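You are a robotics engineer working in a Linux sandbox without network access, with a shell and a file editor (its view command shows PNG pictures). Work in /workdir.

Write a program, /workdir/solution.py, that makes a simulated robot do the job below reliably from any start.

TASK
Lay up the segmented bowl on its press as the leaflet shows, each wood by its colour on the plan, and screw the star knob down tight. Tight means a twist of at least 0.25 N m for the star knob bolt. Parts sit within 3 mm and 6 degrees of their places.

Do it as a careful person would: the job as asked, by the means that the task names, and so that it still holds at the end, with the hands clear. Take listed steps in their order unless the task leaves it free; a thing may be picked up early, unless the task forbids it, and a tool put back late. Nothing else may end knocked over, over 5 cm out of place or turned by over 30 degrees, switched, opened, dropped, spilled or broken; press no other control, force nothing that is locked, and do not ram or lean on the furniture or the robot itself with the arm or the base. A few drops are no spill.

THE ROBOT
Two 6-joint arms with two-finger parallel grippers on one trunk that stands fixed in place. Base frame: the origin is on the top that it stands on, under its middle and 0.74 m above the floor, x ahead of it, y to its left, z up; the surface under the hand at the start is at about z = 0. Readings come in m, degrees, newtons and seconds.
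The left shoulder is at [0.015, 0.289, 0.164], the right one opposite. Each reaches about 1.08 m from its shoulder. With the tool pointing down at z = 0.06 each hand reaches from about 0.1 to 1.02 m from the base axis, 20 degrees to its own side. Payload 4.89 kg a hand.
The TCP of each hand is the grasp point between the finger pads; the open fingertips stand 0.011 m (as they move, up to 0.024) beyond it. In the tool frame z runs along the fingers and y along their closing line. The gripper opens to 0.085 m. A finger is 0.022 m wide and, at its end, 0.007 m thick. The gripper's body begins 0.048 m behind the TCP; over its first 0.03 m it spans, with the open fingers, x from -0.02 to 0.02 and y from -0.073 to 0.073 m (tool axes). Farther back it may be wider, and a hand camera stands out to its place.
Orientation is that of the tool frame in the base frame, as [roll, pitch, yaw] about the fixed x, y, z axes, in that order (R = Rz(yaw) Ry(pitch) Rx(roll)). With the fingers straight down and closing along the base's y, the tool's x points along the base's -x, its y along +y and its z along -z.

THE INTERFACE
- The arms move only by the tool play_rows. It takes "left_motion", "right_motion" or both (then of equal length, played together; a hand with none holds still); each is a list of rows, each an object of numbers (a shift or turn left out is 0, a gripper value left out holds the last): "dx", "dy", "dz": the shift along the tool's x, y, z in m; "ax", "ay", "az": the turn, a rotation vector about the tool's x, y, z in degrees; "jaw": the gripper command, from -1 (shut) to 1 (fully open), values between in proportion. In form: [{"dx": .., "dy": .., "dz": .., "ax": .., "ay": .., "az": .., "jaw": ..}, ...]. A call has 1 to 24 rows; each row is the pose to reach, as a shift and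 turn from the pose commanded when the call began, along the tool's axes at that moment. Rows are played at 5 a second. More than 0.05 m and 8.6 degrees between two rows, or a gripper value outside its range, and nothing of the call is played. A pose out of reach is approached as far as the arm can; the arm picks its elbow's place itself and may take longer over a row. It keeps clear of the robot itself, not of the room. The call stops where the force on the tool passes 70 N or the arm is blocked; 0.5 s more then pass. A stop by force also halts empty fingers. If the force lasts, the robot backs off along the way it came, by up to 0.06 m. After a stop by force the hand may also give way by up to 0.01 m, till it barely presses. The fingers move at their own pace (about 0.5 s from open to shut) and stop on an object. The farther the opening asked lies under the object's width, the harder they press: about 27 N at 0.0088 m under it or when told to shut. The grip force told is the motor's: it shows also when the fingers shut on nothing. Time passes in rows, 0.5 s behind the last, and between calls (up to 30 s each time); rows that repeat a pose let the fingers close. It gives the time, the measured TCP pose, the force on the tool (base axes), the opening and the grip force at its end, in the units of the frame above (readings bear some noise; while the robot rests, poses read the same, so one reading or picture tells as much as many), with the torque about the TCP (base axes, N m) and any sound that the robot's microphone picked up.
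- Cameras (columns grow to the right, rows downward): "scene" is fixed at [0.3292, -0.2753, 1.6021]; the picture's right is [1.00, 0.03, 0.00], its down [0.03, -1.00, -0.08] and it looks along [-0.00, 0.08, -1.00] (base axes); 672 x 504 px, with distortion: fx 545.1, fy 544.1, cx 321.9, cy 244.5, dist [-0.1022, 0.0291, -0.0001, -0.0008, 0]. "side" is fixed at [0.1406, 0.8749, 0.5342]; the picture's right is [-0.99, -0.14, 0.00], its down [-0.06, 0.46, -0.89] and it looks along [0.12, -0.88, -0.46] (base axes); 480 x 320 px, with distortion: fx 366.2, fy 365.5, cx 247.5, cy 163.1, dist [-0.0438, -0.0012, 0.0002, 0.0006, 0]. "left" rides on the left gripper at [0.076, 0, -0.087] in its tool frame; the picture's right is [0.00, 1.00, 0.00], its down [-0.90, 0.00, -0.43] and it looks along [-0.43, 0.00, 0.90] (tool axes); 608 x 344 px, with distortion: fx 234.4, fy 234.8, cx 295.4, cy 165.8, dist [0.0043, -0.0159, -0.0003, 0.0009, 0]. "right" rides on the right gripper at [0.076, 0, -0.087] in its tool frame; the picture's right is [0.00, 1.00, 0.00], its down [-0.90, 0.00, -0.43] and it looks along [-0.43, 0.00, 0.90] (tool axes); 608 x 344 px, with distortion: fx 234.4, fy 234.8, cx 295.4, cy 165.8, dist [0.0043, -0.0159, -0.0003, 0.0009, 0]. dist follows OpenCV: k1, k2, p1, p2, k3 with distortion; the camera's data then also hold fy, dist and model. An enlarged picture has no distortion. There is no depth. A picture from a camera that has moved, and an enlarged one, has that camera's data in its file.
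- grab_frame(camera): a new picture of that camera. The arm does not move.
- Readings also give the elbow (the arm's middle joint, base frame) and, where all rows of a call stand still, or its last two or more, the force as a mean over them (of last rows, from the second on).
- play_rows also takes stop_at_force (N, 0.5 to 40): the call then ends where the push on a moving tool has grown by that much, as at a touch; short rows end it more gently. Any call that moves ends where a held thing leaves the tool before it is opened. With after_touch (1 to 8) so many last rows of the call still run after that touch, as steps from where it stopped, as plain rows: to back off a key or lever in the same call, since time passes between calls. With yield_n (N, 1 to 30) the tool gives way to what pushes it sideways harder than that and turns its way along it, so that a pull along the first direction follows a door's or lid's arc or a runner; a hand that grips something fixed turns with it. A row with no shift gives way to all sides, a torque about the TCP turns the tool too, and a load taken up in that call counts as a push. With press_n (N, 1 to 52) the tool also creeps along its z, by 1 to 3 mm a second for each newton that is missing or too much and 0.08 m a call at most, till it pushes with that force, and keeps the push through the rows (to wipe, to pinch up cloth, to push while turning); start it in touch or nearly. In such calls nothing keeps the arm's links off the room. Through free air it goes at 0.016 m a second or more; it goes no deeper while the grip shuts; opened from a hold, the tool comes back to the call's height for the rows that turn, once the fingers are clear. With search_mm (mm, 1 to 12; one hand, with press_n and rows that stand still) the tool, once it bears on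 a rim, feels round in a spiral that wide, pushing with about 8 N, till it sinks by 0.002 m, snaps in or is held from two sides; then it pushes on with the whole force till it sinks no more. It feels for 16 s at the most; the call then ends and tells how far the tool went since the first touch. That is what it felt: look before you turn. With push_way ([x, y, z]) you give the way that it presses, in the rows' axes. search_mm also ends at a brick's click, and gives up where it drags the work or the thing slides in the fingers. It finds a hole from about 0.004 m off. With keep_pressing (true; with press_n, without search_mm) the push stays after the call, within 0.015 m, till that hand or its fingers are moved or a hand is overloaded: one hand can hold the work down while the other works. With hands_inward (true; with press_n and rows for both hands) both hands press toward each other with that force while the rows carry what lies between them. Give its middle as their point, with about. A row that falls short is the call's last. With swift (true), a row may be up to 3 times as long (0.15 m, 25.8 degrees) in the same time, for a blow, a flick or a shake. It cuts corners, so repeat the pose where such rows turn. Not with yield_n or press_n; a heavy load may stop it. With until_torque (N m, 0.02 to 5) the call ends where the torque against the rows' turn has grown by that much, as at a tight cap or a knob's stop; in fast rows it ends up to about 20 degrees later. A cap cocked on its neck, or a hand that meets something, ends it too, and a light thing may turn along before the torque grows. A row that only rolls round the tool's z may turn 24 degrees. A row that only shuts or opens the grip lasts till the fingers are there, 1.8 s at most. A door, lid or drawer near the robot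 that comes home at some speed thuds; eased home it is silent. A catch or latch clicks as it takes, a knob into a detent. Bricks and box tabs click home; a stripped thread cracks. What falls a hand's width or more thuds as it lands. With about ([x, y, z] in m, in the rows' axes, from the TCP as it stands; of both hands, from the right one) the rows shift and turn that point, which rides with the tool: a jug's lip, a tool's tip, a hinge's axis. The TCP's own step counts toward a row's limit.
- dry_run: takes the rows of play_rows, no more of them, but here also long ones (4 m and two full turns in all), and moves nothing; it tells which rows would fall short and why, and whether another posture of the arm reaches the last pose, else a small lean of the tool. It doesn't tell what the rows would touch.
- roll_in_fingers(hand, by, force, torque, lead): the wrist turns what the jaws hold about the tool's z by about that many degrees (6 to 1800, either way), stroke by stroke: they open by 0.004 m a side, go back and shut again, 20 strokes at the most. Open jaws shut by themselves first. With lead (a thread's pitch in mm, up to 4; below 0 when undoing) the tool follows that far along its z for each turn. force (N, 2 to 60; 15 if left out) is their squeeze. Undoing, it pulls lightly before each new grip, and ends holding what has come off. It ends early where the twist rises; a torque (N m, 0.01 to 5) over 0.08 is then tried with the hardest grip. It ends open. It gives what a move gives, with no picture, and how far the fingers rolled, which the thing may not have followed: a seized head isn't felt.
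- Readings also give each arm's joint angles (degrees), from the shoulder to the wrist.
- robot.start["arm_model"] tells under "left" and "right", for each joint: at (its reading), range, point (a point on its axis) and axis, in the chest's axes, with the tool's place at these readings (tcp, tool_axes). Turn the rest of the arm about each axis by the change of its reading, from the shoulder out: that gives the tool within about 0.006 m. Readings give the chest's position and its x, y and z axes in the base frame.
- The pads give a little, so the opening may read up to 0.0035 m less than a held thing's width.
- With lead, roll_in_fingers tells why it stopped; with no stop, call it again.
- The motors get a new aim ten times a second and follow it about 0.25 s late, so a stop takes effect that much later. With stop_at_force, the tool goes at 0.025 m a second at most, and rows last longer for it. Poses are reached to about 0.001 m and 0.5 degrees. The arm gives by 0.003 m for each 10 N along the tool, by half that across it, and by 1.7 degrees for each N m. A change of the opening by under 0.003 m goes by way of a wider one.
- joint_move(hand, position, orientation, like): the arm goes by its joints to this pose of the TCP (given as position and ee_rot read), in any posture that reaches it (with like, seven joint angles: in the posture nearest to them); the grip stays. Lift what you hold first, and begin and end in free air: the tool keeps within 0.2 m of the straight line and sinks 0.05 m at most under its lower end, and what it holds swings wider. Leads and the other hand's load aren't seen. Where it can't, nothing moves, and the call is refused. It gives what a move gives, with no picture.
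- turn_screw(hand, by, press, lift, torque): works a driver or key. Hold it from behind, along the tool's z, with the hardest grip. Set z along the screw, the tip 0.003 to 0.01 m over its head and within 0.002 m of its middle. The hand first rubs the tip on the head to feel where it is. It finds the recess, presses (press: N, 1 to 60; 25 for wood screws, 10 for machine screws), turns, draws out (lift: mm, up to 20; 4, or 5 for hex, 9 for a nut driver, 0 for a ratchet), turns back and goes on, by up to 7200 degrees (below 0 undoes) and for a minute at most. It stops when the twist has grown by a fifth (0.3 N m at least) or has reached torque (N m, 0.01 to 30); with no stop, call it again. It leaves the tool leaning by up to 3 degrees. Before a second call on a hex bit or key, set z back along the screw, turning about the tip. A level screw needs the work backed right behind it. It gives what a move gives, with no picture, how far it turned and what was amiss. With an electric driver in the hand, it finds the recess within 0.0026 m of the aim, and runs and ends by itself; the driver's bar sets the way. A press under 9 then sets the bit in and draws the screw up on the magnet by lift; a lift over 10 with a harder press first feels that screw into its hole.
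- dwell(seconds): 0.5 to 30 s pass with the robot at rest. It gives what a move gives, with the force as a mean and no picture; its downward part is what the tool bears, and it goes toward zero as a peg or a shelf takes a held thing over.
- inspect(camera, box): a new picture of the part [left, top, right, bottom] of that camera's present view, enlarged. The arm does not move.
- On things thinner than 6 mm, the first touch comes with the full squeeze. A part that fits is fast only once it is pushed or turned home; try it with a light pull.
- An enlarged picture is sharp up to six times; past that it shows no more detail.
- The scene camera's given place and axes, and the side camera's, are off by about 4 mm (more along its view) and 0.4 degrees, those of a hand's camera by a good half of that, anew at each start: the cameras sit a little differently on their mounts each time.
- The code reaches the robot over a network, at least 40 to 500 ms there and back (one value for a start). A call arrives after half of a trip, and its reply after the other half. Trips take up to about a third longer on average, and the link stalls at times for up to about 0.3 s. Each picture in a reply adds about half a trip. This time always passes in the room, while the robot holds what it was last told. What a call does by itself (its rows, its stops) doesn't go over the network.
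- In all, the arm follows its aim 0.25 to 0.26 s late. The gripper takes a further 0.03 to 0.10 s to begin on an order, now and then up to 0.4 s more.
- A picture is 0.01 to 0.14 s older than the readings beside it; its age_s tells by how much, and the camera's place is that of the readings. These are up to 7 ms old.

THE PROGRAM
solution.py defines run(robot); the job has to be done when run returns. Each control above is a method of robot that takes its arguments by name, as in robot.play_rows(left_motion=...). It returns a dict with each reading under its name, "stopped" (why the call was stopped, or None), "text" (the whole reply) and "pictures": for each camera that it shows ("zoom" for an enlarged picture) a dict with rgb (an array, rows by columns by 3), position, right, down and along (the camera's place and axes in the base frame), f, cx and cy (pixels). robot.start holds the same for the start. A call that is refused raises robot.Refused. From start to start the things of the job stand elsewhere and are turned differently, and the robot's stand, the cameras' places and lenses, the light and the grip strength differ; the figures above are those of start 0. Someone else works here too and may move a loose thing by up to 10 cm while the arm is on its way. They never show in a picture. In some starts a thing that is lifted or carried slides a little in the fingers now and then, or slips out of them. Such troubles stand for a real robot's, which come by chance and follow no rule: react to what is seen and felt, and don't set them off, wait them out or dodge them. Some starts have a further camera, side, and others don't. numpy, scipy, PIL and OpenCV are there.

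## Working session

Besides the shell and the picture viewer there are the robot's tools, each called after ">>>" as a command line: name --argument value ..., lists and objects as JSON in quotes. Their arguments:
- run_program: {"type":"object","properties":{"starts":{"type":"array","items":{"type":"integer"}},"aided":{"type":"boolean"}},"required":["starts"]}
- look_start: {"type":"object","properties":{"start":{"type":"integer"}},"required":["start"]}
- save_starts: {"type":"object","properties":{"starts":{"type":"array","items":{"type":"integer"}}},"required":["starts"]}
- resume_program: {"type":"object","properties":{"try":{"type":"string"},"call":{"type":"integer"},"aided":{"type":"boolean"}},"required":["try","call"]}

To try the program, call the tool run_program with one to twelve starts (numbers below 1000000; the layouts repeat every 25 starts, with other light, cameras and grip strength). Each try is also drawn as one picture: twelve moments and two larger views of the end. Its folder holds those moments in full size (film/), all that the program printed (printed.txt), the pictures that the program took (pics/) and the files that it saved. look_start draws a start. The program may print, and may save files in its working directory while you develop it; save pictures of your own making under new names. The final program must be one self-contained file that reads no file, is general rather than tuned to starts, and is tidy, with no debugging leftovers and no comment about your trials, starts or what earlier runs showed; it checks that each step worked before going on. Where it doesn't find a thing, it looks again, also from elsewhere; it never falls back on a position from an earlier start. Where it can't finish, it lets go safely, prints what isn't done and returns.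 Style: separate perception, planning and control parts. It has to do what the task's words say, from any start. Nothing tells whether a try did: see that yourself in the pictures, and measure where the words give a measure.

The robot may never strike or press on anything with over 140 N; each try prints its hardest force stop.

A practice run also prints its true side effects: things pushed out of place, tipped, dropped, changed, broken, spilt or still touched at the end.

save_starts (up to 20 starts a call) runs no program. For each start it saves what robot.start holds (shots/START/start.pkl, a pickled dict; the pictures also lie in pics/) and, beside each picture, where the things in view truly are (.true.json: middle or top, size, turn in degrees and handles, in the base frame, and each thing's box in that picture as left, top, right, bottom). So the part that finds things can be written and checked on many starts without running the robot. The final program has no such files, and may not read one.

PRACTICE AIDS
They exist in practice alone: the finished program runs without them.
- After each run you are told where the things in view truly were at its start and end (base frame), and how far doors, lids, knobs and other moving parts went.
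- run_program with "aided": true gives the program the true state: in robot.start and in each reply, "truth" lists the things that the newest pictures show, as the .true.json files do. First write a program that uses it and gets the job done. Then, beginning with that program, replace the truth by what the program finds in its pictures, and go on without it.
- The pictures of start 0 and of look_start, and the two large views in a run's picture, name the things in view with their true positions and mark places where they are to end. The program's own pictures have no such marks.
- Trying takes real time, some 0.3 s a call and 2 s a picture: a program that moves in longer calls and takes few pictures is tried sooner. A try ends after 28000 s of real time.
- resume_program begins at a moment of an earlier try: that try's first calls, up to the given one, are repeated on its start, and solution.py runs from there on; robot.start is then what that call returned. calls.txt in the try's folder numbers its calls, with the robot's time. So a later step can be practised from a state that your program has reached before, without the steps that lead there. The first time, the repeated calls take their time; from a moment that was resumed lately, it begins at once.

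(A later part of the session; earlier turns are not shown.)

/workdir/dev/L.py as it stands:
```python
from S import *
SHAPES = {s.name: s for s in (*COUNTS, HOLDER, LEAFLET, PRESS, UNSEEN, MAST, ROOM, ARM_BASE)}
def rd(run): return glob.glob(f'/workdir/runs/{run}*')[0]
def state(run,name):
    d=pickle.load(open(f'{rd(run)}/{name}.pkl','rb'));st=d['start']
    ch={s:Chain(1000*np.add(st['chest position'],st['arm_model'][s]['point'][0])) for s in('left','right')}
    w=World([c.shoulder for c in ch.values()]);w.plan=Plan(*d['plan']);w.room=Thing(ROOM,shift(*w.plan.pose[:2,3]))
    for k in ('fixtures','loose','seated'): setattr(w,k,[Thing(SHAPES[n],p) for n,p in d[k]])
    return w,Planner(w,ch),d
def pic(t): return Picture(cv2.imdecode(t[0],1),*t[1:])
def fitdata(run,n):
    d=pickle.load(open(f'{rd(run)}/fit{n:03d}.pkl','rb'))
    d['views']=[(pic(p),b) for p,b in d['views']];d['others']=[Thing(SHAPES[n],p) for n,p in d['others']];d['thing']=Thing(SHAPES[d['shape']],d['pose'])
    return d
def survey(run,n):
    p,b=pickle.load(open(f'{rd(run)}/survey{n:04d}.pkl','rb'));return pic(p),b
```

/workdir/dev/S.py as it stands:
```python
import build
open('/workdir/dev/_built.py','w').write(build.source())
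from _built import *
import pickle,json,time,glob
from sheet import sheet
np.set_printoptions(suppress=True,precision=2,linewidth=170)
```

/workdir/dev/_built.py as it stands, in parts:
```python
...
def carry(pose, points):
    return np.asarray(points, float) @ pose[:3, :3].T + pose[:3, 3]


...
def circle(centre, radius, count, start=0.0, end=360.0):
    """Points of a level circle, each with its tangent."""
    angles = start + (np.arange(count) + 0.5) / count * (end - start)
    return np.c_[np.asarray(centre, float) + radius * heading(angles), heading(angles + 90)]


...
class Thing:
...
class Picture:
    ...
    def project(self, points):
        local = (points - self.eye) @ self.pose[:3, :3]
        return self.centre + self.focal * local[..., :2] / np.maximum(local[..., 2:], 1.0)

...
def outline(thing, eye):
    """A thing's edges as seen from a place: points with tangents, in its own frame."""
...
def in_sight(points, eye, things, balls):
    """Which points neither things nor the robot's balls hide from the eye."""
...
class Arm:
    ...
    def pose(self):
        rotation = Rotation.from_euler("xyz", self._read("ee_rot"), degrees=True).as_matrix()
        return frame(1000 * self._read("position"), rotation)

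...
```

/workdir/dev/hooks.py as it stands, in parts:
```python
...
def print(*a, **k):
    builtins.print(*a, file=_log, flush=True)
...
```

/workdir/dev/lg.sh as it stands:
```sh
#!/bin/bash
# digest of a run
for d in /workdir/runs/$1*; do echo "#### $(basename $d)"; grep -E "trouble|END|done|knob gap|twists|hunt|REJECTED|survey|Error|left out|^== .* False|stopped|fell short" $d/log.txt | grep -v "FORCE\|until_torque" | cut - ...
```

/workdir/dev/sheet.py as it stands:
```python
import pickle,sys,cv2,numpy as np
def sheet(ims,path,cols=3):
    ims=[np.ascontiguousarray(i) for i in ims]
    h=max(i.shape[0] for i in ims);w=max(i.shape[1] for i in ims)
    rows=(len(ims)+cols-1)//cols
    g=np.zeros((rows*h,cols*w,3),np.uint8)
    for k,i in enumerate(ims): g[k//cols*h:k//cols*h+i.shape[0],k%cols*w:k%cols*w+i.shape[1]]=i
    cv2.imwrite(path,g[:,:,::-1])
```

```bash
cd /workdir/dev; sed -i 's/trouble|END/trouble|DROPPED|END/; s/|survey|/|missing \\[.[a-z]|/' lg.sh; for s in 6 13 14 17 3; do ./lg.sh 022_start$s 150 | grep -v "test drop\|twists"; done
```

```text
#### 022_start6
DROPPED short cream segment [180.58  64.04  91.5 ] 2 10
   hunt short cream segment [186.27  63.75  14.  ] 3 (array([185.75,  63.96,  15.88]), 0.5282664931613518)
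   fit15 call137 short cream segment sup 0.00 SEARCHED(0.00) REJECTED moved [0. 0. 0. 0. 0. 0.] at [106.35 188.97   0.95]
trouble: the short cream segment is not where it was
   [262 t=478.2] play_rows [21] {} -> stopped in row 1 (left hand): the held thing left the tool; the commanded pose is now the measured one
trouble: the left arm stopped on its way: stopped in row 1 (left hand): the held thing left the tool; the commanded pose is now the measured one
   survey 275 missing ['short brown segment'] low []
   hunt short brown segment [216.01 173.77  14.  ] 3 (array([213.42, 170.92,  22.  ]), 89.89510785486111)
== short brown segment left False [228.52 167.45  21.98] 6.0 6.9 37 28
DROPPED short brown segment [234.07 175.09  43.14] 13 17
   fit46 call345 short brown segment sup 0.31 SEARCHED(0.31) REJECTED moved [-2.15  1.14 -0.72 -0.04  0.    2.67] at [279.14 173.88  -0.72]
trouble: the short brown segment is not where it was
   hunt short brown segment [277.46 174.76  14.  ] 3 (array([278.64, 180.92,  13.97]), 89.93489252243592)
== short brown segment right False [264.35 174.91  13.95] 6.0 10.9 45 57.35
   fit51 call390 short brown segment sup 0.16 SEARCHED(0.00) REJECTED moved [-4.91 13.45  0.17  0.33 -0.01 17.24] at [256.43 175.24   0.84]
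trouble: the short brown segment is not where it was
DROPPED long red segment [419.84 -27.41  87.51] 5 10
   fit64 call487 long red segment sup 0.39 SEARCHED(0.39) REJECTED moved [-0.67 -1.2   0.37  0.17  0.59  4.02] at [446.94  49.37   0.37]
trouble: the long red segment is not where it was
   hunt long red segment [444.96  46.9   14.  ] 3 (array([444.44,  45.4 ,  11.8 ]), 158.1721608157749)
== long red segment right False [446.81  50.66  26.19] 6.0 6.8 8 69.3
   [576 t=1129.3] play_rows [3] {} -> stopped in row 3 (right hand): the held thing left the tool; the commanded pose is now the measured one
trouble: the long red segment was not lifted
   hunt long red segment [425.14  24.11  14.  ] 3 (array([424.67,  24.8 ,  15.62]), 0.2595640821224884)
DROPPED long cream segment [354.05 -85.78  98.41] 17 18
   [712 t=1369.3] play_rows [21] {} -> heard: thud | stopped in row 20 (left hand): the held thing left the tool; the commanded pose is now the measur
trouble: the left arm stopped on its way: stopped in row 20 (left hand): the held thing left the tool; the commanded pose is now the measured one
== long cream segment right False [ 126.42 -558.19    0.  ] 6.0 5.4 30 30
   fit103 call759 long cream segment sup 0.00 SEARCHED(0.00) REJECTED moved [0. 0. 0. 0. 0. 0.] at [ 126.42 -558.19    0.  ]
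trouble: the long cream segment is not where it was
   hunt long cream segment [338.77 -79.83  34.  ] 3 (array([353.05, -84.95,  65.01]), 0.5957758919169058)
DROPPED pressure plate [ 313.65 -510.74  145.07] 2 18
trouble: the right arm finds no free way
trouble: the right arm finds no free way
trouble: the right arm finds no free way
trouble: the right arm finds no free way
trouble: the right arm finds no free way
trouble: the right arm finds no free way
trouble: the right arm finds no free way
trouble: the right arm finds no free way
trouble: the right arm finds no free way
not done: 1 x pressure plate not on the press
not done: 1 x washer not on the press
not done: 1 x star knob bolt not on the press
not done: the star knob is not tight
END real 1465 cpu 284
#### 022_start13
   fit2 call52 short cream segment sup 0.00 SEARCHED(0.00) REJECTED moved [0. 0. 0. 0. 0. 0.] at [164.36 111.12   0.39]
trouble: the short cream segment is not where it was
DROPPED short cream segment [437.01 -52.31  78.  ] 7 8
   survey 118 missing ['short cream segment'] low []
   hunt short cream segment [413.63 -37.27  49.  ] 3 (array([411.77, -38.39,  51.73]), 21.72277501205297)
DROPPED long red segment [377.95 240.3  118.51] 3 14
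   hunt long red segment [366.57 250.15  14.  ] 3 (array([366.2 , 254.12,  15.62]), 0.2130545066238505)
DROPPED long cream segment [479.13 135.27 134.11] 15 30
   fit86 call527 long cream segment sup 0.21 SEARCHED(0.21) REJECTED moved [-0.78 -0.73 -0.28  0.01  0.03 -0.14] at [483.68 166.05  -0.28]
trouble: the long cream segment is not where it was
   hunt long cream segment [480.23 168.12  14.  ] 3 (array([476.99, 167.29,  15.16]), 89.72518632305236)
== long cream segment left False [473.95 177.86  15.11] 6.0 7.9 45 69.3
DROPPED pressure plate [ 415.46 -219.34  152.87] 9 15
   fit103 call639 pressure plate sup 0.68 SEARCHED(0.64) REJECTED moved [-1.4   0.08  4.69  3.55  0.59 -0.  ] at [ 398.61 -250.45    4.69]
trouble: the pressure plate is not where it was
   hunt pressure plate [ 371.51 -236.12   14.  ] 3 (array([ 398.29, -251.43,   16.18]), 177.83210646298457)
trouble: there is no way to take the pressure plate
   hunt pressure plate [ 370.52 -244.03   14.  ] 3 (array([ 398.42, -251.15,   15.6 ]), 178.101241038034)
trouble: there is no way to take the pressure plate
   hunt pressure plate [ 371.51 -236.12   14.  ] 3 (array([ 398.32, -251.25,   15.07]), 178.0452998713405)
trouble: there is no way to take the pressure plate
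   hunt pressure plate [ 370.52 -240.07   14.  ] 3 (array([ 398.49, -251.16,   14.84]), 178.91675103436526)
trouble: there is no way to take the pressure plate
   hunt pressure plate [ 371.51 -239.09   14.  ] 3 (array([ 398.36, -251.28,   15.16]), 177.92054184088022)
trouble: there is no way to take the pressure plate
   hunt pressure plate [ 370.52 -238.1    14.  ] 3 (array([ 398.37, -251.14,   15.95]), 178.46049103716877)
trouble: there is no way to take the pressure plate
   hunt pressure plate [ 371.51 -238.1    14.  ] 3 (array([ 398.53, -251.29,   16.07]), 178.47595004487405)
trouble: there is no way to take the pressure plate
not done: 1 x pressure plate not on the press
not done: 1 x washer not on the press
not done: 1 x star knob bolt not on the press
not done: the star knob is not tight
END real 1487 cpu 232
#### 022_start14
DROPPED long red segment [405.78  14.85 100.31] 11 11
   fit58 call308 long red segment sup 0.39 SEARCHED(0.39) REJECTED moved [ 1.69 -0.53  0.2   0.05  0.1   6.08] at [428.4   98.19   0.2 ]
trouble: the long red segment is not where it was
   hunt long red segment [429.33  96.12  14.  ] 3 (array([425.67,  96.1 ,  11.4 ]), 157.8744289799073)
== long red segment left False [427.7  101.57  25.76] 6.0 7.7 8 69.3
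== long red segment left False [314.89 149.84  13.84] 6.0 8.2 60 69.3
trouble: the left hand did not get to its place: it fell short
   hunt long red segment [304.86 149.46  14.  ] 3 (array([299.45, 149.77,  15.16]), 90.25253488873551)
== long red segment left False [314.95 149.74  15.23] 6.0 8.7 30 69.3
   [419 t=802.9] play_rows [18] {} -> stopped in row 2 (left hand): the held thing left the tool; the commanded pose is now the measured one
trouble: the left arm stopped on its way: stopped in row 2 (left hand): the held thing left the tool; the commanded pose is now the measured one
   fit75 call436 long cream segment sup 0.22 SEARCHED(0.21) REJECTED moved [ -4.2    7.58  -0.56  -0.09  -0.11 -13.38] at [514.45 402.45  -0.56]
trouble: the long cream segment is not where it was
   hunt long cream segment [515.27 408.27  14.  ] 3 (array([515.54, 407.1 ,  15.46]), 89.9963880427531)
== long cream segment right False [521.81 416.14  15.46] 6.0 10.7 45 67.8
   [538 t=1047.7] play_rows [3] {} -> stopped in row 3 (right hand): the held thing left the tool; the commanded pose is now the measured one
trouble: the long cream segment was not lifted
   hunt long cream segment [503.41 396.41  14.  ] 3 (array([503.71, 395.73,  15.28]), 89.97581790703101)
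== long cream segment right False [510.71 404.21  15.27] 6.0 10.8 45 67.8
   fit97 call581 long cream segment sup 0.52 SEARCHED(0.16) REJECTED moved [ -0.1    7.65   9.88 -15.51  -0.17  -0.08] at [508.83 396.61  54.27]
   fit98 call592 long cream segment sup 0.00 SEARCHED(0.00) REJECTED moved [0. 0. 0. 0. 0. 0.] at [509.89 390.32   3.43]
trouble: the long cream segment is not where it was
DROPPED pressure plate [ 411.74 -249.03  147.18] 9 16
   hunt pressure plate [ 409.57 -240.73   14.  ] 3 (array([ 412.27, -257.95,   15.63]), 177.26372615875067)
trouble: there is no way to take the pressure plate
   hunt pressure plate [ 409.57 -240.73   14.  ] 3 (array([ 412.3 , -258.1 ,   16.23]), 176.59281034868783)
trouble: there is no way to take the pressure plate
   hunt pressure plate [ 409.57 -240.73   14.  ] 3 (array([ 412.36, -258.01,   16.13]), 175.66583903248787)
trouble: there is no way to take the pressure plate
   hunt pressure plate [ 409.57 -240.73   14.  ] 3 (array([ 412.42, -257.96,   15.52]), 177.9586293322872)
trouble: there is no way to take the pressure plate
   hunt pressure plate [ 409.57 -240.73   14.  ] 3 (array([ 412.24, -257.99,   15.29]), 177.61264164974313)
trouble: there is no way to take the pressure plate
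   hunt pressure plate [ 409.57 -240.73   14.  ] 3 (array([ 412.29, -257.88,   15.31]), 177.59001945203423)
trouble: there is no way to take the pressure plate
   hunt pressure plate [ 409.57 -240.73   14.  ] 3 (array([ 412.25, -257.95,   15.4 ]), 177.23141025268217)
trouble: there is no way to take the pressure plate
   hunt pressure plate [ 409.57 -240.73   14.  ] 3 (array([ 412.06, -258.15,   16.11]), 175.64202557570388)
trouble: there is no way to take the pressure plate
not done: 1 x pressure plate not on the press
not done: 1 x washer not on the press
not done: 1 x star knob bolt not on the press
not done: the star knob is not tight
END real 1590 cpu 312
#### 022_start17
DROPPED pressure plate [ 409.3  -308.62  169.47] 12 20
   survey 469 missing ['pressure plate'] low []
   hunt pressure plate [ 408.6  -341.29   14.  ] 3 (array([ 386.88, -353.07,   55.35]), 136.15099949236594)
trouble: there is no way to take the pressure plate
   survey 490 missing ['pressure plate'] low []
   hunt pressure plate [ 408.6  -341.29   14.  ] 3 (array([ 386.58, -352.91,   55.15]), 135.7096645394405)
trouble: there is no way to take the pressure plate
   survey 511 missing ['pressure plate'] low []
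   hunt pressure plate [ 408.6  -341.29   14.  ] 3 (array([ 386.6 , -353.15,   55.07]), 135.85768210329198)
trouble: there is no way to take the pressure plate
   survey 532 missing ['pressure plate'] low []
   hunt pressure plate [ 408.6  -341.29   14.  ] 3 (array([ 386.62, -353.2 ,   55.46]), 135.61521217276476)
trouble: there is no way to take the pressure plate
   survey 553 missing ['pressure plate'] low []
   hunt pressure plate [ 408.6  -341.29   14.  ] 3 (array([ 386.14, -352.93,   54.49]), 135.39110861850725)
trouble: there is no way to take the pressure plate
   survey 574 missing ['pressure plate'] low []
   hunt pressure plate [ 408.6  -341.29   14.  ] 3 (array([ 386.33, -352.98,   54.77]), 135.57826420951966)
trouble: there is no way to take the pressure plate
   survey 595 missing ['pressure plate'] low []
   hunt pressure plate [ 408.6  -341.29   14.  ] 3 (array([ 386.93, -353.05,   55.37]), 136.09642823374548)
trouble: there is no way to take the pressure plate
   survey 616 missing ['pressure plate'] low []
   hunt pressure plate [ 408.6  -341.29   14.  ] 3 (array([ 385.88, -352.91,   54.51]), 135.1567762291402)
trouble: there is no way to take the pressure plate
not done: 1 x pressure plate not on the press
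not done: 1 x washer not on the press
not done: 1 x star knob bolt not on the press
not done: the star knob is not tight
END real 955 cpu 168
#### 022_start3
   [95 t=199.6] play_rows [14] {} -> stopped in row 14 (left hand): the held thing left the tool; the commanded pose is now the measured one
trouble: the left arm stopped on its way: stopped in row 14 (left hand): the held thing left the tool; the commanded pose is now the measured one
   survey 109 missing ['short cream segment'] low []
   hunt short cream segment [ 327.25 -114.51   49.  ] 3 (array([ 324.66, -113.98,   44.64]), 153.4435124268508)
trouble: there is no way to take the short cream segment
   survey 133 missing ['short cream segment'] low []
   hunt short cream segment [ 327.25 -114.51   49.  ] 3 (array([ 324.68, -113.8 ,   44.81]), 153.27453606730555)
trouble: there is no way to take the short cream segment
   survey 157 missing ['short cream segment'] low []
   hunt short cream segment [ 327.25 -114.51   49.  ] 3 (array([ 324.62, -113.82,   44.82]), 153.18242824218794)
trouble: there is no way to take the short cream segment
   survey 181 missing ['short cream segment'] low []
   hunt short cream segment [ 327.25 -114.51   49.  ] 3 (array([ 324.65, -113.98,   44.79]), 153.38507365583135)
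trouble: there is no way to take the short cream segment
   survey 205 missing ['short cream segment'] low []
   hunt short cream segment [ 326.3  -114.51   49.  ] 3 (array([ 324.77, -113.81,   44.77]), 153.15545525766242)
trouble: there is no way to take the short cream segment
   survey 227 missing ['short cream segment'] low []
   hunt short cream segment [ 327.25 -114.51   49.  ] 3 (array([ 324.55, -113.88,   44.89]), 153.30013456353748)
trouble: there is no way to take the short cream segment
   survey 251 missing ['short cream segment'] low []
   hunt short cream segment [ 326.3  -114.51   49.  ] 3 (array([ 324.74, -113.91,   44.62]), 153.02086664877712)
trouble: there is no way to take the short cream segment
   survey 273 missing ['short cream segment'] low []
   hunt short cream segment [ 327.25 -114.51   49.  ] 3 (array([ 324.57, -113.99,   44.83]), 153.16089381568082)
trouble: there is no way to take the short cream segment
not done: 2 x short cream segment not on the press
not done: 4 x short brown segment not on the press
not done: 4 x long red segment not on the press
not done: 4 x long cream segment not on the press
not done: 1 x rim ring not on the press
not done: 1 x pressure plate not on the press
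not done: 1 x washer not on the press
not done: 1 x star knob bolt not on the press
not done: the star knob is not tight
END real 679 cpu 166
```

```bash
cd /workdir/dev; for s in 8 16 18; do ./lg.sh 022_start$s 130 | grep -v "test drop\|twists" | awk '{k=substr($0,1,34); c[k]++; if (c[k]<=4) print}' | head -48; done; python - <<'E'
import cv2,glob
from sheet import sheet
ims=[]
for s,c in ((6,None),(13,0),(14,0),(17,0),(3,0),(8,0),(16,0),(18,0)):
    f=sorted(glob.glob(f'/workdir/runs/022_start{s}/film/*'))
    print(s,len(f),f[-1])
E
```

```text
#### 022_start8
DROPPED short cream segment [379.46 -92.66  76.3 ] 10 10
   survey 97 missing ['short cream segment'] low []
   fit8 call109 short cream segment sup 0.31 ANYWHERE REJECTED moved [  6.75  -8.7  -17.65  -7.58   6.69 -27.44] at [395.31 -53.43
   hunt short cream segment [388.56 -44.73  34.  ] 3 None
   fit9 call116 short cream segment sup 0.34 ANYWHERE REJECTED moved [  6.1   45.46 -17.91  35.82 142.   -11.09] at [385.53 -47.18
   hunt short cream segment [379.44 -92.64  59.  ] 3 None
   fit10 call125 short cream segment sup 0.36 ANYWHERE REJECTED moved [ 52.16  -2.83 -13.19 -15.91   3.5  -27.89] at [392.76 -52.3
   hunt short cream segment [340.6  -49.53  34.  ] 3 None
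   fit11 call132 short cream segment sup 0.26 ANYWHERE REJECTED moved [  15.25   30.87  -11.73   81.78  -60.86 -111.52] at [ 294.8
   hunt short cream segment [ 279.59 -203.26   34.  ] 3 None
   fit12 call146 short cream segment sup 0.26 ANYWHERE REJECTED moved [ -4.4    2.18 -22.98 -17.88  16.6  -15.38] at [ 394.49 -248
   hunt short cream segment [ 398.89 -250.64   34.  ] 3 None
   fit13 call162 short cream segment sup 0.36 ANYWHERE REJECTED moved [-62.54 -33.43 -16.63  75.22   2.72  92.63] at [ 385.02 -239
   hunt short cream segment [ 447.56 -206.51   34.  ] 3 None
   fit14 call169 short cream segment sup 0.39 ANYWHERE REJECTED moved [-49.31  31.24  -7.63 -18.39  54.6  133.44] at [398.79 -57.1
   hunt short cream segment [448.1  -88.37  34.  ] 3 None
   fit15 call176 short cream segment sup 0.31 ANYWHERE REJECTED moved [-43.62  -2.12 -24.12 -74.07  55.34 -57.22] at [ 267.07 -186
   hunt short cream segment [ 310.69 -184.87   34.  ] 3 None
   fit16 call195 short cream segment sup 0.33 ANYWHERE REJECTED moved [-31.87  16.65 -24.33 -72.92  55.41 -56.4 ] at [ 267.97 -190
   hunt short cream segment [ 299.84 -207.13   34.  ] 3 None
   fit17 call218 short cream segment sup 0.31 ANYWHERE REJECTED moved [-20.51   2.6  -14.46 -25.21  19.18 -19.85] at [390.22 -57.8
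   hunt short cream segment [410.72 -60.48  34.  ] 3 None
   fit18 call225 short cream segment sup 0.27 ANYWHERE REJECTED moved [  6.22  20.61 -12.97   5.75 -19.29 117.85] at [470.12 -93.2
   hunt short cream segment [ 463.9  -113.89   34.  ] 3 None
   fit19 call232 short cream segment sup 0.37 ANYWHERE REJECTED moved [-40.3   18.11 -15.18  79.68  43.72 -31.11] at [ 393.34 -224
   hunt short cream segment [ 433.64 -242.94   34.  ] 3 None
   fit20 call247 short cream segment sup 0.35 ANYWHERE REJECTED moved [  5.15  23.68   2.18  12.55 126.07  32.25] at [ 384.5  -248
   hunt short cream segment [ 379.35 -272.02   34.  ] 3 None
   fit21 call260 short cream segment sup 0.54 ANYWHERE REJECTED moved [  5.16  58.03  13.23 -38.08 -32.76 136.32] at [666.79 -91.8
   hunt short cream segment [ 661.63 -149.86   14.  ] 2 None
trouble: no short cream segment is in sight
   survey 324 missing ['short cream segment'] low []
   fit32 call336 short cream segment sup 0.32 ANYWHERE REJECTED moved [  4.2   -7.52 -12.52 -14.27   7.64 -26.75] at [392.76 -52.2
   hunt short cream segment [388.56 -44.73  34.  ] 3 None
   fit33 call355 short cream segment sup 0.41 ANYWHERE REJECTED moved [  66.43  -10.01   28.29  131.63  -50.79 -102.57] at [ 364.0
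   hunt short cream segment [ 297.58 -206.71   34.  ] 3 None
   fit34 call371 short cream segment sup 0.31 ANYWHERE REJECTED moved [-22.19   2.42 -14.07 -25.27   4.92 -29.59] at [393.89 -58. 
   hunt short cream segment [416.08 -60.42  34.  ] 3 None
   fit35 call386 short cream segment sup 0.33 ANYWHERE REJECTED moved [-4.21  1.73 -1.56 18.7  65.63 64.26] at [ 458.22 -111.89   
   hunt short cream segment [ 462.43 -113.62   34.  ] 3 None
   fit36 call393 short cream segment sup 0.37 ANYWHERE REJECTED moved [-53.31  21.95 -14.6    4.69 -56.77 150.54] at [ 381.73 -221
   hunt short cream segment [ 435.04 -243.74   34.  ] 3 None
   fit37 call412 short cream segment sup 0.50 ANYWHERE REJECTED moved [-11.31  65.79   8.15  54.69 -15.48  60.57] at [650.88 -86.8
   hunt short cream segment [ 662.19 -152.6    14.  ] 2 None
   fit38 call426 short cream segment sup 0.21 ANYWHERE REJECTED moved [-41.79  43.89  14.83  94.55 -54.62  46.85] at [ 492.67 -464
   hunt short cream segment [ 534.46 -508.63   14.  ] 3 None
   fit39 call457 short cream segment sup 0.41 ANYWHERE REJECTED moved [ 14.99  -3.01  32.78 -15.79 -25.88 103.79] at [657.24  56.3
#### 022_start16
DROPPED short brown segment [380.34  90.86 129.4 ] 10 19
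== short brown segment right False [383.27 157.92   0.  ] 6.0 5.1 0 58.85
DROPPED long cream segment [462.55  48.68 109.71] 11 14
   fit68 call404 long cream segment sup 0.27 SEARCHED(0.27) REJECTED moved [-0.37 -2.09 -0.32 -0.04  0.03  0.59] at [494.22  87.69
trouble: the long cream segment is not where it was
   hunt long cream segment [494.12  92.1   14.  ] 3 (array([491.54,  91.08,  14.88]), 89.44706544340495)
== long cream segment left False [490.88  80.1   14.77] 6.0 8.1 44 69.3
DROPPED rim ring [382.34 -51.5  120.87] 9 11
   survey 561 missing ['rim ring'] low []
   hunt rim ring [ 355.19 -135.36   94.  ] 3 (array([413.88, -85.61,  83.96]), 9.647917000666729)
DROPPED washer [ 223.5  -137.38  118.92] 4 11
   hunt washer [ 201.6  -144.09   14.  ] 3 (array([ 208.11, -144.44,    6.54]), 0.26426140376549045)
DROPPED washer [ 207.77 -142.29  101.82] 2 9
   hunt washer [ 202.59 -145.07   14.  ] 3 (array([ 209.  , -144.12,    6.64]), 0.1968530558476772)
DROPPED star knob bolt [382.34 -49.88 252.32] 26 26
   survey 723 missing ['star knob bolt'] low []
   fit119 call732 star knob bolt sup 0.33 ANYWHERE REJECTED moved [ 20.45  -7.2   27.82 -22.85 152.03   2.98] at [377.21 -50.85 16
   hunt star knob bolt [356.76 -43.65 134.  ] 3 None
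   fit120 call741 star knob bolt sup 0.45 ANYWHERE REJECTED moved [ -24.54   -4.28   38.4    10.11   -0.68 -130.66] at [358.01 -54
   hunt star knob bolt [382.55 -50.   144.  ] 3 None
   fit121 call754 star knob bolt sup 0.28 ANYWHERE REJECTED moved [ 64.36 -44.83  11.42 -97.74  46.15  96.51] at [ 277.42 -107.64 
   hunt star knob bolt [213.06 -62.81  14.  ] 3 None
   fit122 call778 star knob bolt sup 0.34 ANYWHERE REJECTED moved [ 11.42  36.42  65.85 128.03 110.77 -15.67] at [651.78 -23.87  7
   hunt star knob bolt [640.36 -60.29  14.  ] 3 None
   fit123 call811 star knob bolt sup 0.36 ANYWHERE REJECTED moved [  9.27   0.69  64.7  115.65 110.14 -23.63] at [646.28  84.91  7
   hunt star knob bolt [637.01  84.22  14.  ] 3 None
   fit124 call817 star knob bolt sup 0.22 ANYWHERE REJECTED moved [-10.84   7.06  64.41  62.48 142.42 -15.42] at [625.12 -32.83  7
   hunt star knob bolt [635.96 -39.89  14.  ] 3 None
   fit125 call823 star knob bolt sup 0.31 ANYWHERE REJECTED moved [ -8.34 -75.9   68.52 -49.63 159.61  -0.39] at [627.02 244.82  8
   hunt star knob bolt [635.36 320.72  14.  ] 3 None
   fit126 call831 star knob bolt sup 0.34 ANYWHERE REJECTED moved [ 10.61  -6.53  64.63 116.59 107.57 -25.71] at [647.79 252.8   7
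   hunt star knob bolt [637.18 259.33  14.  ] 3 None
   fit127 call849 star knob bolt sup 0.31 ANYWHERE REJECTED moved [-21.86  30.13  71.2  -81.68 150.41   8.53] at [613.75 228.97  8
   hunt star knob bolt [635.61 198.84  14.  ] 3 None
trouble: no star knob bolt is in sight
   survey 862 missing ['star knob bolt'] low []
   fit128 call873 star knob bolt sup 0.39 ANYWHERE REJECTED moved [ -3.88  -7.53 -10.84  -7.21  -3.66 130.02] at [382.17 -49.41 13
   hunt star knob bolt [386.05 -41.87 144.  ] 3 None
   fit129 call897 star knob bolt sup 0.29 ANYWHERE REJECTED moved [ -0.14  34.68  68.25 127.3  105.56 -26.05] at [640.8  -25.39  8
   hunt star knob bolt [640.93 -60.07  14.  ] 3 None
   fit130 call928 star knob bolt sup 0.30 ANYWHERE REJECTED moved [ -7.6  -78.1   68.74 -32.87 163.97   0.57] at [627.2  244.58  8
   hunt star knob bolt [634.79 322.68  14.  ] 3 None
   fit131 call934 star knob bolt sup 0.25 ANYWHERE REJECTED moved [-15.34   9.66  69.8   93.13 143.12  -2.77] at [621.12  90.32  8
   hunt star knob bolt [636.46  80.66  14.  ] 3 None
   fit132 call940 star knob bolt sup 0.22 ANYWHERE REJECTED moved [-10.56   3.65  60.1   71.31 140.37 -16.07] at [625.31 -36.14  7
   hunt star knob bolt [635.87 -39.79  14.  ] 3 None
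   fit133 call948 star knob bolt sup 0.33 ANYWHERE REJECTED moved [  4.33   4.47  67.5  132.41 101.22 -23.94] at [641.2  265.36  8
#### 022_start18
DROPPED short cream segment [188.56   9.26  85.7 ] 2 9
   hunt short cream segment [184.77  18.42  14.  ] 3 (array([184.67,  18.38,  15.52]), 0.13244306117706378)
== short cream segment right False [ 49.32 288.02   0.  ] 6.0 6.2 15 58.85
   [175 t=337.5] play_rows [21] {} -> stopped in row 1 (right hand): the held thing left the tool; the commanded pose is now the m
trouble: the right arm stopped on its way: stopped in row 1 (right hand): the held thing left the tool; the commanded pose is now 
   fit24 call193 short cream segment sup 0.32 SEARCHED(0.32) REJECTED moved [ 0.32 -1.74  0.21 -0.12 -0.31 -0.32] at [239.58 100.0
trouble: the short cream segment is not where it was
   hunt short cream segment [240.16  94.57  14.  ] 3 (array([238.91,  93.36,  12.34]), 153.2653572781727)
== short cream segment right False [238.94 100.33  26.18] 6.0 6.6 18 58.85
== short cream segment left False [253.88 127.84  14.5 ] 6.0 8.7 30 58.85
   [250 t=526.6] play_rows [4] {} -> stopped in row 4 (left hand): the held thing left the tool; the commanded pose is now the mea
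trouble: the short cream segment was not lifted
   fit31 call268 short cream segment sup 0.29 SEARCHED(0.29) REJECTED moved [-5.9  -1.47 -0.02 -0.07  0.26  0.61] at [238.81 132.9
trouble: the short cream segment is not where it was
   hunt short cream segment [245.1  134.12  14.  ] 3 (array([243.48, 129.88,  14.23]), 89.86763357452966)
== short cream segment left False [247.14 144.94  14.19] 6.0 8.0 45 58.85
DROPPED short brown segment [339.31  -8.5   77.6 ] 17 17
   survey 405 missing ['short brown segment'] low []
   hunt short brown segment [337.21  -8.26  59.  ] 3 (array([338.69,  -9.69,  38.89]), 179.20981702846447)
== long red segment right False [424.67 120.09   0.  ] 6.0 3.2 0 30
DROPPED long red segment [302.11 150.36  45.51] 4 5
== long red segment right False [333.8  154.67   0.  ] 6.0 3.1 0 30
== long red segment right False [300.82 151.62   0.92] 6.0 3.0 0 30
== long red segment right False [300.34 150.9   -0.01] 6.0 3.1 0 30
   [489 t=1030.8] play_rows [2] {'stop_at_force': 4} -> stopped in row 2 (right hand): the held thing left the tool; the commanded
== long red segment right False [299.75 150.18  18.11] 6.0 2.7 0 30
   fit65 call493 long red segment sup 0.58 SEARCHED(0.47) REJECTED moved [-9.2  -3.96  0.44 -0.24 -0.04  0.04] at [309.69 149.    
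trouble: the long red segment is not where it was
   hunt long red segment [302.46 151.93  14.  ] 3 (array([301.98, 152.52,  15.79]), 0.5891004009395993)
== long red segment right False [302.13 152.58   0.3 ] 6.0 3.1 1 30
== long red segment right False [299.82 150.55  -0.18] 6.0 3.1 0 30
== long red segment right False [299.29 149.79  -0.12] 6.0 3.1 0 30
== long red segment right False [299.16 151.05  -0.25] 6.0 3.1 0 30
   [618 t=1302.2] play_rows [2] {} -> stopped in row 2 (right hand): the held thing left the tool; the commanded pose is now the m
trouble: the right arm stopped on its way: stopped in row 2 (right hand): the held thing left the tool; the commanded pose is now 
   hunt long red segment [302.46 149.95  14.  ] 3 (array([301.66, 150.86,  15.43]), 0.4221164010145611)
   [726 t=1527.4] play_rows [2] {} -> stopped in row 1 (right hand): the held thing left the tool; the commanded pose is now the m
trouble: the right arm stopped on its way: stopped in row 1 (right hand): the held thing left the tool; the commanded pose is now 
trouble: there is no way to take the short brown segment
   survey 749 missing ['short brown segment'] low []
   hunt short brown segment [337.21  -8.26  59.  ] 3 (array([338.92,  -9.5 ,  47.58]), 0.39691145202407735)
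   fit111 call791 long red segment sup 0.28 SEARCHED(0.26) REJECTED moved [-0.21  0.89  0.52 -0.05  0.43 -0.25] at [330.11 197.03 
trouble: the long red segment is not where it was
   hunt long red segment [329.16 196.43  14.  ] 3 (array([328.27, 197.72,  11.97]), 157.41770935267223)
== long red segment left False [292.23 196.08  14.85] 6.0 8.0 60 69.3
DROPPED rim ring [380.65 -50.64 121.4 ] 9 10
   survey 1060 missing ['rim ring'] low []
6 12 /workdir/runs/022_start6/film/11_1613s.png
13 12 /workdir/runs/022_start13/film/11_1796s.png
14 12 /workdir/runs/022_start14/film/11_1866s.png
17 12 /workdir/runs/022_start17/film/11_1069s.png
3 12 /workdir/runs/022_start3/film/11_748s.png
8 12 /workdir/runs/022_start8/film/11_9131s.png
16 12 /workdir/runs/022_start16/film/11_5700s.png
18 12 /workdir/runs/022_start18/film/11_2824s.png
```

```bash
cd /workdir/dev; cat > q17.py <<'E'
from L import *
import sys
def draw(run,n,k=None):
    f=fitdata(run,n);t=Thing(f['thing'].shape,f['out']);out=[]
    for p,b in f['views'][:k]:
        im=p.rgb.copy();Q=carry(t.pose,outline(t,p.eye)[:,:3])
        for u in p.project(Q[in_sight(Q,p.eye,[t]+f['others'],b)]):
            if abs(u).max()<3000: cv2.circle(im,tuple(np.round(u*8).astype(int)),12,(255,0,255),-1,cv2.LINE_AA,3)
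        s=min(400/im.shape[1],260/im.shape[0]);out.append(cv2.resize(im,None,fx=s,fy=s,interpolation=cv2.INTER_AREA))
    return out
if __name__=='__main__':
    ims=[]
    for a in sys.argv[1:]:
        if '_start' in a: run=a
        else: ims+=draw(run,int(a),2)
    sheet(ims,'a.png',4)
E
for s in 13 14 17 3 18; do grep ANYWHERE ../runs/022_start$s/log.txt | tail -12 | cut -c1-75 | sed "s/^/$s /" | (head -3; echo) ; done; grep -B1 "hunt pressure" ../runs/022_start1[347]/log.txt | grep fit | cut -c1-90 | awk 'NR%4==1'; grep -B1 "179.2098" ../runs/022_start18/log.txt | cut -c1-100;  ./lg.sh 022_start18 150 | tail -32
```

```text
13    fit10 call127 short cream segment sup 0.99 ANYWHERE moved [  3.71   0.29
13    fit63 call407 long red segment sup 0.98 ANYWHERE moved [ -0.32   4.   -1
13    fit87 call549 long cream segment sup 0.96 ANYWHERE moved [-6.28  9.74  1

14    fit59 call331 long red segment sup 0.99 ANYWHERE moved [ -1.63   5.46  1
14    fit64 call376 long red segment sup 0.95 ANYWHERE moved [ 10.09   0.28   
14    fit76 call460 long cream segment sup 0.98 ANYWHERE moved [   6.54    7.8

17    fit88 call478 pressure plate sup 0.98 ANYWHERE moved [ -9.07 -11.62  54.
17    fit89 call499 pressure plate sup 0.98 ANYWHERE moved [ -9.27 -11.47  54.
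17    fit90 call520 pressure plate sup 0.97 ANYWHERE moved [ -9.29 -11.72  54.

3    fit14 call120 short cream segment sup 0.94 ANYWHERE moved [   1.27   -5.
3    fit15 call144 short cream segment sup 0.95 ANYWHERE moved [   1.34   -5.
3    fit16 call168 short cream segment sup 0.95 ANYWHERE moved [   1.25   -5.

18    fit87 call641 long red segment sup 0.95 ANYWHERE moved [ -0.69   0.93 -1
18    fit105 call758 short brown segment sup 0.95 ANYWHERE moved [  1.79  -1.3
18    fit112 call814 long red segment sup 0.97 ANYWHERE moved [ -3.92  -3.83  

../runs/022_start13/log.txt-   fit104 call663 pressure plate sup 1.00 ANYWHERE moved [ 27.
../runs/022_start13/log.txt-   fit108 call759 pressure plate sup 1.00 ANYWHERE moved [ 27.
../runs/022_start14/log.txt-   fit112 call710 pressure plate sup 0.98 ANYWHERE moved [  3.
../runs/022_start14/log.txt-   fit116 call806 pressure plate sup 1.00 ANYWHERE moved [  3.
../runs/022_start17/log.txt-   fit89 call499 pressure plate sup 0.98 ANYWHERE moved [ -9.2
../runs/022_start17/log.txt-   fit93 call583 pressure plate sup 0.97 ANYWHERE moved [ -9.4
   fit53 call414 short brown segment sup 0.95 ANYWHERE moved [   1.57   -1.24   -4.62   68.63 -165.7
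   hunt short brown segment [337.21  -8.26  59.  ] 3 (array([338.69,  -9.69,  38.89]), 179.209817028
== long red segment left False [292.23 196.08  14.85] 6.0 8.0 60 69.3
DROPPED rim ring [380.65 -50.64 121.4 ] 9 10
trouble: test drop
   survey 1060 missing ['rim ring'] low []
   hunt rim ring [ 336.63 -117.54   94.  ] 3 (array([402.74, -76.01,  85.63]), 4.539435671986977)
   [1084 t=2184.9] play_rows [3] {} -> stopped in row 1 (right hand): the held thing left the tool; the commanded pose is now the measured one
trouble: the right arm stopped on its way: stopped in row 1 (right hand): the held thing left the tool; the commanded pose is now the measured one
   survey 1097 missing ['rim ring'] low []
   hunt rim ring [ 335.71 -116.63   94.  ] 3 (array([404.05, -77.87,  85.83]), 4.738104943244383)
DROPPED pressure plate [ 402.53 -108.8   134.68] 16 19
trouble: test drop
   fit172 call1156 pressure plate sup 0.11 SEARCHED(0.08) REJECTED moved [-13.13   5.2    1.    -0.01   0.3   -0.  ] at [ 424.97 -177.71    1.  ]
trouble: the pressure plate is not where it was
   hunt pressure plate [ 433.   -212.01   14.  ] 3 (array([ 427.33, -186.93,   46.61]), 144.3472490699575)
trouble: there is no way to take the pressure plate
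   hunt pressure plate [ 433.   -212.01   14.  ] 3 (array([ 427.37, -187.15,   46.55]), 144.8732650017993)
trouble: there is no way to take the pressure plate
   hunt pressure plate [ 432.02 -212.01   14.  ] 3 (array([ 427.1 , -186.44,   45.34]), 143.8956448331312)
trouble: there is no way to take the pressure plate
   hunt pressure plate [ 430.04 -213.     14.  ] 3 (array([ 427.31, -186.18,   44.97]), 143.75493624896924)
trouble: there is no way to take the pressure plate
   hunt pressure plate [ 429.05 -213.     14.  ] 3 (array([ 427.17, -186.74,   46.02]), 144.04410270614198)
trouble: there is no way to take the pressure plate
   hunt pressure plate [ 433.   -212.01   14.  ] 3 (array([ 427.18, -186.88,   46.27]), 144.48495015349027)
trouble: there is no way to take the pressure plate
   hunt pressure plate [ 430.04 -213.     14.  ] 3 (array([ 427.26, -187.02,   46.56]), 144.44932279291808)
trouble: there is no way to take the pressure plate
not done: 1 x pressure plate not on the press
not done: 1 x washer not on the press
not done: 1 x star knob bolt not on the press
not done: the star knob is not tight
END real 2384 cpu 521
```

```bash
cd /workdir/dev; n=$(grep "ANYWHERE" ../runs/022_start18/log.txt | tail -1 | sed 's/ *fit\([0-9]*\).*/\1/'); python q17.py 022_start13 104 022_start14 112 022_start17 88 022_start18 $n 53 022_start3 14 022_start8 8 022_start16 120
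```

```text
(no output)
```

View /workdir/dev/a.png

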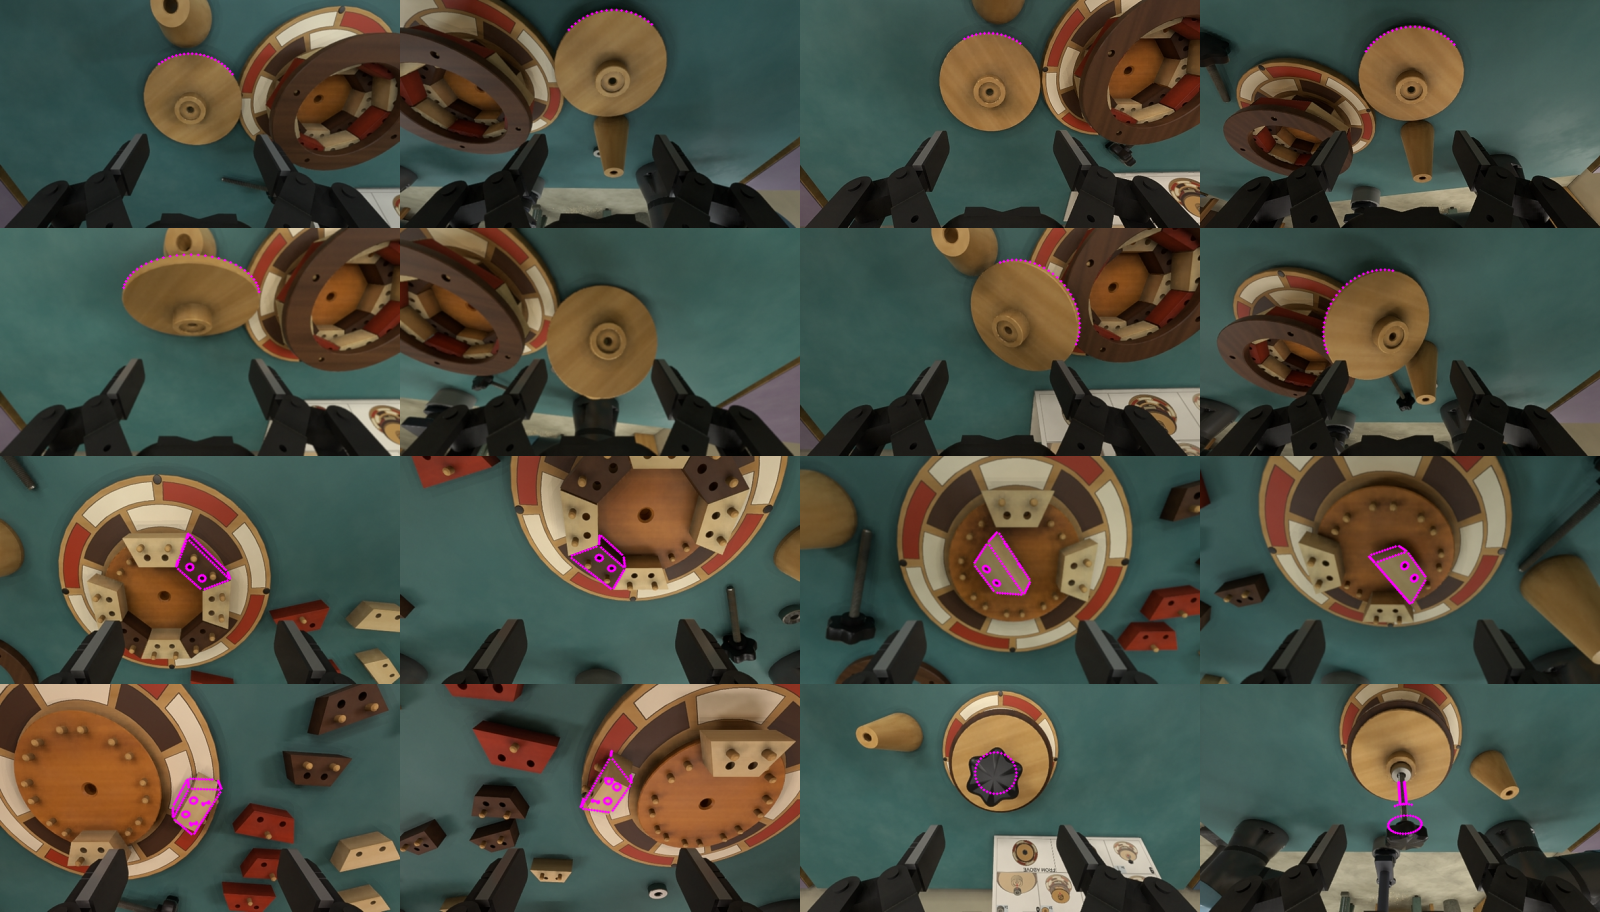

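```bash
cd /workdir/dev; grep -A6 "DROPPED pressure" ../runs/022_start6/log.txt | cut -c1-150; sed -n 1,81p ../src/30_kinematics.py; grep -n "class Solid" -A42 ../src/00_geometry.py; cat > q18.py <<'E'
from L import *
import os
r='022_start6'
S=sorted(glob.glob(rd(r)+'/state*.pkl'))
for f in S[-4:]:
    w,P,d=state(r,os.path.basename(f)[:-4]);print(f[-13:],d['load'],d['working'],[(t.shape.name,t.pose[:3,3].round()) for t in w.loose])
E
python q18.py
```

```text
DROPPED pressure plate [ 313.65 -510.74  145.07] 2 18
trouble: test drop
-- free_hand after call 819 t=1610.5 real=1379 cpu=230
trouble: the right arm finds no free way
-- free_hand after call 820 t=1613.1 real=1387 cpu=236
trouble: the right arm finds no free way
-- free_hand after call 820 t=1613.1 real=1393 cpu=242


# ======================================================================================
# Planning
# ======================================================================================

JOINT_LOW = np.array([-166.0, -60.0, 12.0, -60.0, 25.0, -171.0])
JOINT_HIGH = np.array([166.0, 100.0, 160.0, 265.0, 155.0, 171.0])
UPPER_ARM, FOREARM, WRIST_OFFSET, WRIST_DROP, TOOL_LENGTH = 425.0, 392.0, 134.0, 100.0, 242.0
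SHOULDER_OFFSET = 138.0
MIRROR = np.diag([1.0, -1.0, 1.0, 1.0])


class Chain:
    """The kinematics of one arm; the left one is the right one's mirror image."""

    def __init__(self, shoulder):
        self.mirror = MIRROR if shoulder[1] > 0 else np.eye(4)
        self.shoulder = np.asarray(shoulder, float)
        self.origin = carry(self.mirror, shoulder)

    def _links(self, joints):
        pan, lift, bend, nod, yaw, roll = np.radians(np.atleast_2d(joints)).T[..., None]
        ahead = np.c_[np.cos(pan), np.sin(pan), 0 * pan]
        side = np.c_[-np.sin(pan), np.cos(pan), 0 * pan]

        def pitched(angle):
            return np.sin(angle) * ahead + np.cos(angle) * UP

        normal, drop = pitched(lift + bend - nod), pitched(lift + bend - nod + np.pi / 2)
        along = np.cos(yaw) * side - np.sin(yaw) * normal
        elbow = self.origin + UPPER_ARM * pitched(lift)
        wrist = elbow + FOREARM * pitched(lift + bend)
        hinge = wrist + WRIST_OFFSET * side + WRIST_DROP * drop
        x_axis = -drop * np.cos(roll) - np.cross(along, drop) * np.sin(roll)
        tool = np.tile(np.eye(4), (len(pan), 1, 1))
        tool[:, :3] = np.stack([x_axis, np.cross(along, x_axis), along, hinge + TOOL_LENGTH * along], -1)
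        return side, drop, along, elbow, wrist, hinge, self.mirror @ tool @ self.mirror

    def tools(self, joints):
        return self._links(joints)[-1]

    def joints(self, tools):
        """The joint angles for tool poses, elbow up; rows of NaN where out of reach."""
        tools = self.mirror @ np.reshape(tools, (-1, 4, 4)) @ self.mirror
        x_axis, along = tools[:, :3, 0], tools[:, :3, 2]
        hinge = tools[:, :3, 3] - TOOL_LENGTH * along - self.origin
        with np.errstate(invalid="ignore", divide="ignore"):
            pan = np.arctan2(hinge[:, 1], hinge[:, 0]) - np.arcsin(WRIST_OFFSET / length(hinge[:, :2]))
            ahead = heading(np.degrees(pan))
            side = np.cross(UP, ahead)
            yaw = np.arccos(np.sum(along * side, 1))
            normal = (np.cos(yaw)[:, None] * side - along) / np.sin(yaw)[:, None]
            drop = np.cross(side, normal)
            wrist = hinge - WRIST_DROP * drop
            out, up = np.sum(wrist * ahead, 1), wrist[:, 2]
            bend = np.arccos((out**2 + up**2 - UPPER_ARM**2 - FOREARM**2) / (2 * UPPER_ARM * FOREARM))
            lift = np.arctan2(out, up) - np.arctan2(FOREARM * np.sin(bend), UPPER_ARM + FOREARM * np.cos(bend))
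            nod = lift + bend - np.arctan2(np.sum(normal * ahead, 1), normal[:, 2])
            roll = np.arctan2(-np.sum(x_axis * np.cross(along, drop), 1), -np.sum(x_axis * drop, 1))
            joints = np.degrees(np.c_[pan, lift, bend, nod, yaw, roll])
            joints = JOINT_LOW + (joints - JOINT_LOW) % 360
            joints[~np.all(joints <= JOINT_HIGH, 1)] = np.nan
        return joints

    def limbs(self, joints):
        """Each limb as (centres, radius) of a row of balls, for every row of joint angles."""
        side, drop, along, elbow, wrist, hinge, _ = self._links(joints)
        origin = np.broadcast_to(self.origin, side.shape)
        out = SHOULDER_OFFSET * side
        capsules = {
            "shoulder": (origin, origin + out + 15 * side, 66, 4),
            "upper arm": (origin + out + (elbow - origin) / 8, elbow + out, 58, 8),
            "elbow": (elbow + out + 15 * side, elbow, 64, 4),
            "forearm": (elbow + 7 * side, wrist + 7 * side, 47, 10),
            "wrist 1": (wrist - 12 * side, wrist + WRIST_OFFSET * side, 45, 5),
            "wrist 2": (hinge - (WRIST_DROP + 12) * drop, hinge, 44, 4),
            "wrist 3": (hinge - 20 * along, hinge + 80 * along, 43, 4),
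        }
        return {name: (carry(self.mirror, spaced(start, end, count).swapaxes(0, 1)), radius)
                for name, (start, end, radius, count) in capsules.items()}
128:class Solid:
129-    """A convex prism, a cylinder or a tube that stands along the z axis of its pose."""
130-
131-    def __init__(self, bottom, top, radius=0.0, bore=0.0, outline=None, pose=np.eye(4)):
132-        self.bottom, self.top, self.radius, self.bore = bottom, top, radius, bore
133-        self.pose, self.back = pose, inverse(pose)
134-        self.outline = None if outline is None else np.asarray(outline, float)
135-        rim = radius * heading(np.arange(0, 360, 15))[:, :2] if outline is None else self.outline
136-        sides = np.roll(rim, -1, 0) - rim
137-        self.normals = unit(np.c_[sides[:, 1], -sides[:, 0]])
138-        self.offsets = np.sum(self.normals * rim, 1)
139-        self.corners = carry(pose, [(x, y, z) for z in (bottom, top) for x, y in rim])
140-
141-    def distance(self, points):
142-        """The signed distance from its surface."""
143-        local = carry(self.back, points)
144-        if self.outline is None:
145-            radial = np.hypot(local[..., 0], local[..., 1])
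146-            across = radial - self.radius
147-            if self.bore:
148-                across = np.maximum(across, self.bore - radial)
149-        else:
150-            across = np.max(local[..., :2] @ self.normals.T - self.offsets, -1)
151-        along = np.maximum(self.bottom - local[..., 2], local[..., 2] - self.top)
152-        outside = np.hypot(np.maximum(across, 0), np.maximum(along, 0))
153-        return outside + np.minimum(np.maximum(across, along), 0)
154-
155-
156-def box(x_range, y_range, z_range, pose=np.eye(4)):
157-    (x0, x1), (y0, y1) = x_range, y_range
158-    return Solid(*z_range, outline=[(x0, y0), (x1, y0), (x1, y1), (x0, y1)], pose=pose)
state0781.pkl None left [('pressure plate', array([ 312., -506.,    0.])), ('rim ring', array([ 651., -365.,    0.])), ('bolt holder', array([ 328., -354.,    0.])), ('star knob bolt', array([  86., -149.,   22.])), ('washer', array([ 150., -254.,    0.]))]
state0807.pkl None right [('pressure plate', array([ 312., -506.,    0.])), ('bolt holder', array([ 328., -354.,    0.])), ('star knob bolt', array([  86., -149.,   22.])), ('washer', array([ 150., -254.,    0.]))]
state0819.pkl 0 right [('pressure plate', array([ 311., -506.,    2.])), ('bolt holder', array([ 328., -354.,    0.])), ('star knob bolt', array([  86., -149.,   22.])), ('washer', array([ 150., -254.,    0.]))]
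state0820.pkl None right [('pressure plate', array([ 314., -511.,  145.])), ('bolt holder', array([ 328., -354.,    0.])), ('star knob bolt', array([  86., -149.,   22.])), ('washer', array([ 150., -254.,    0.]))]
```

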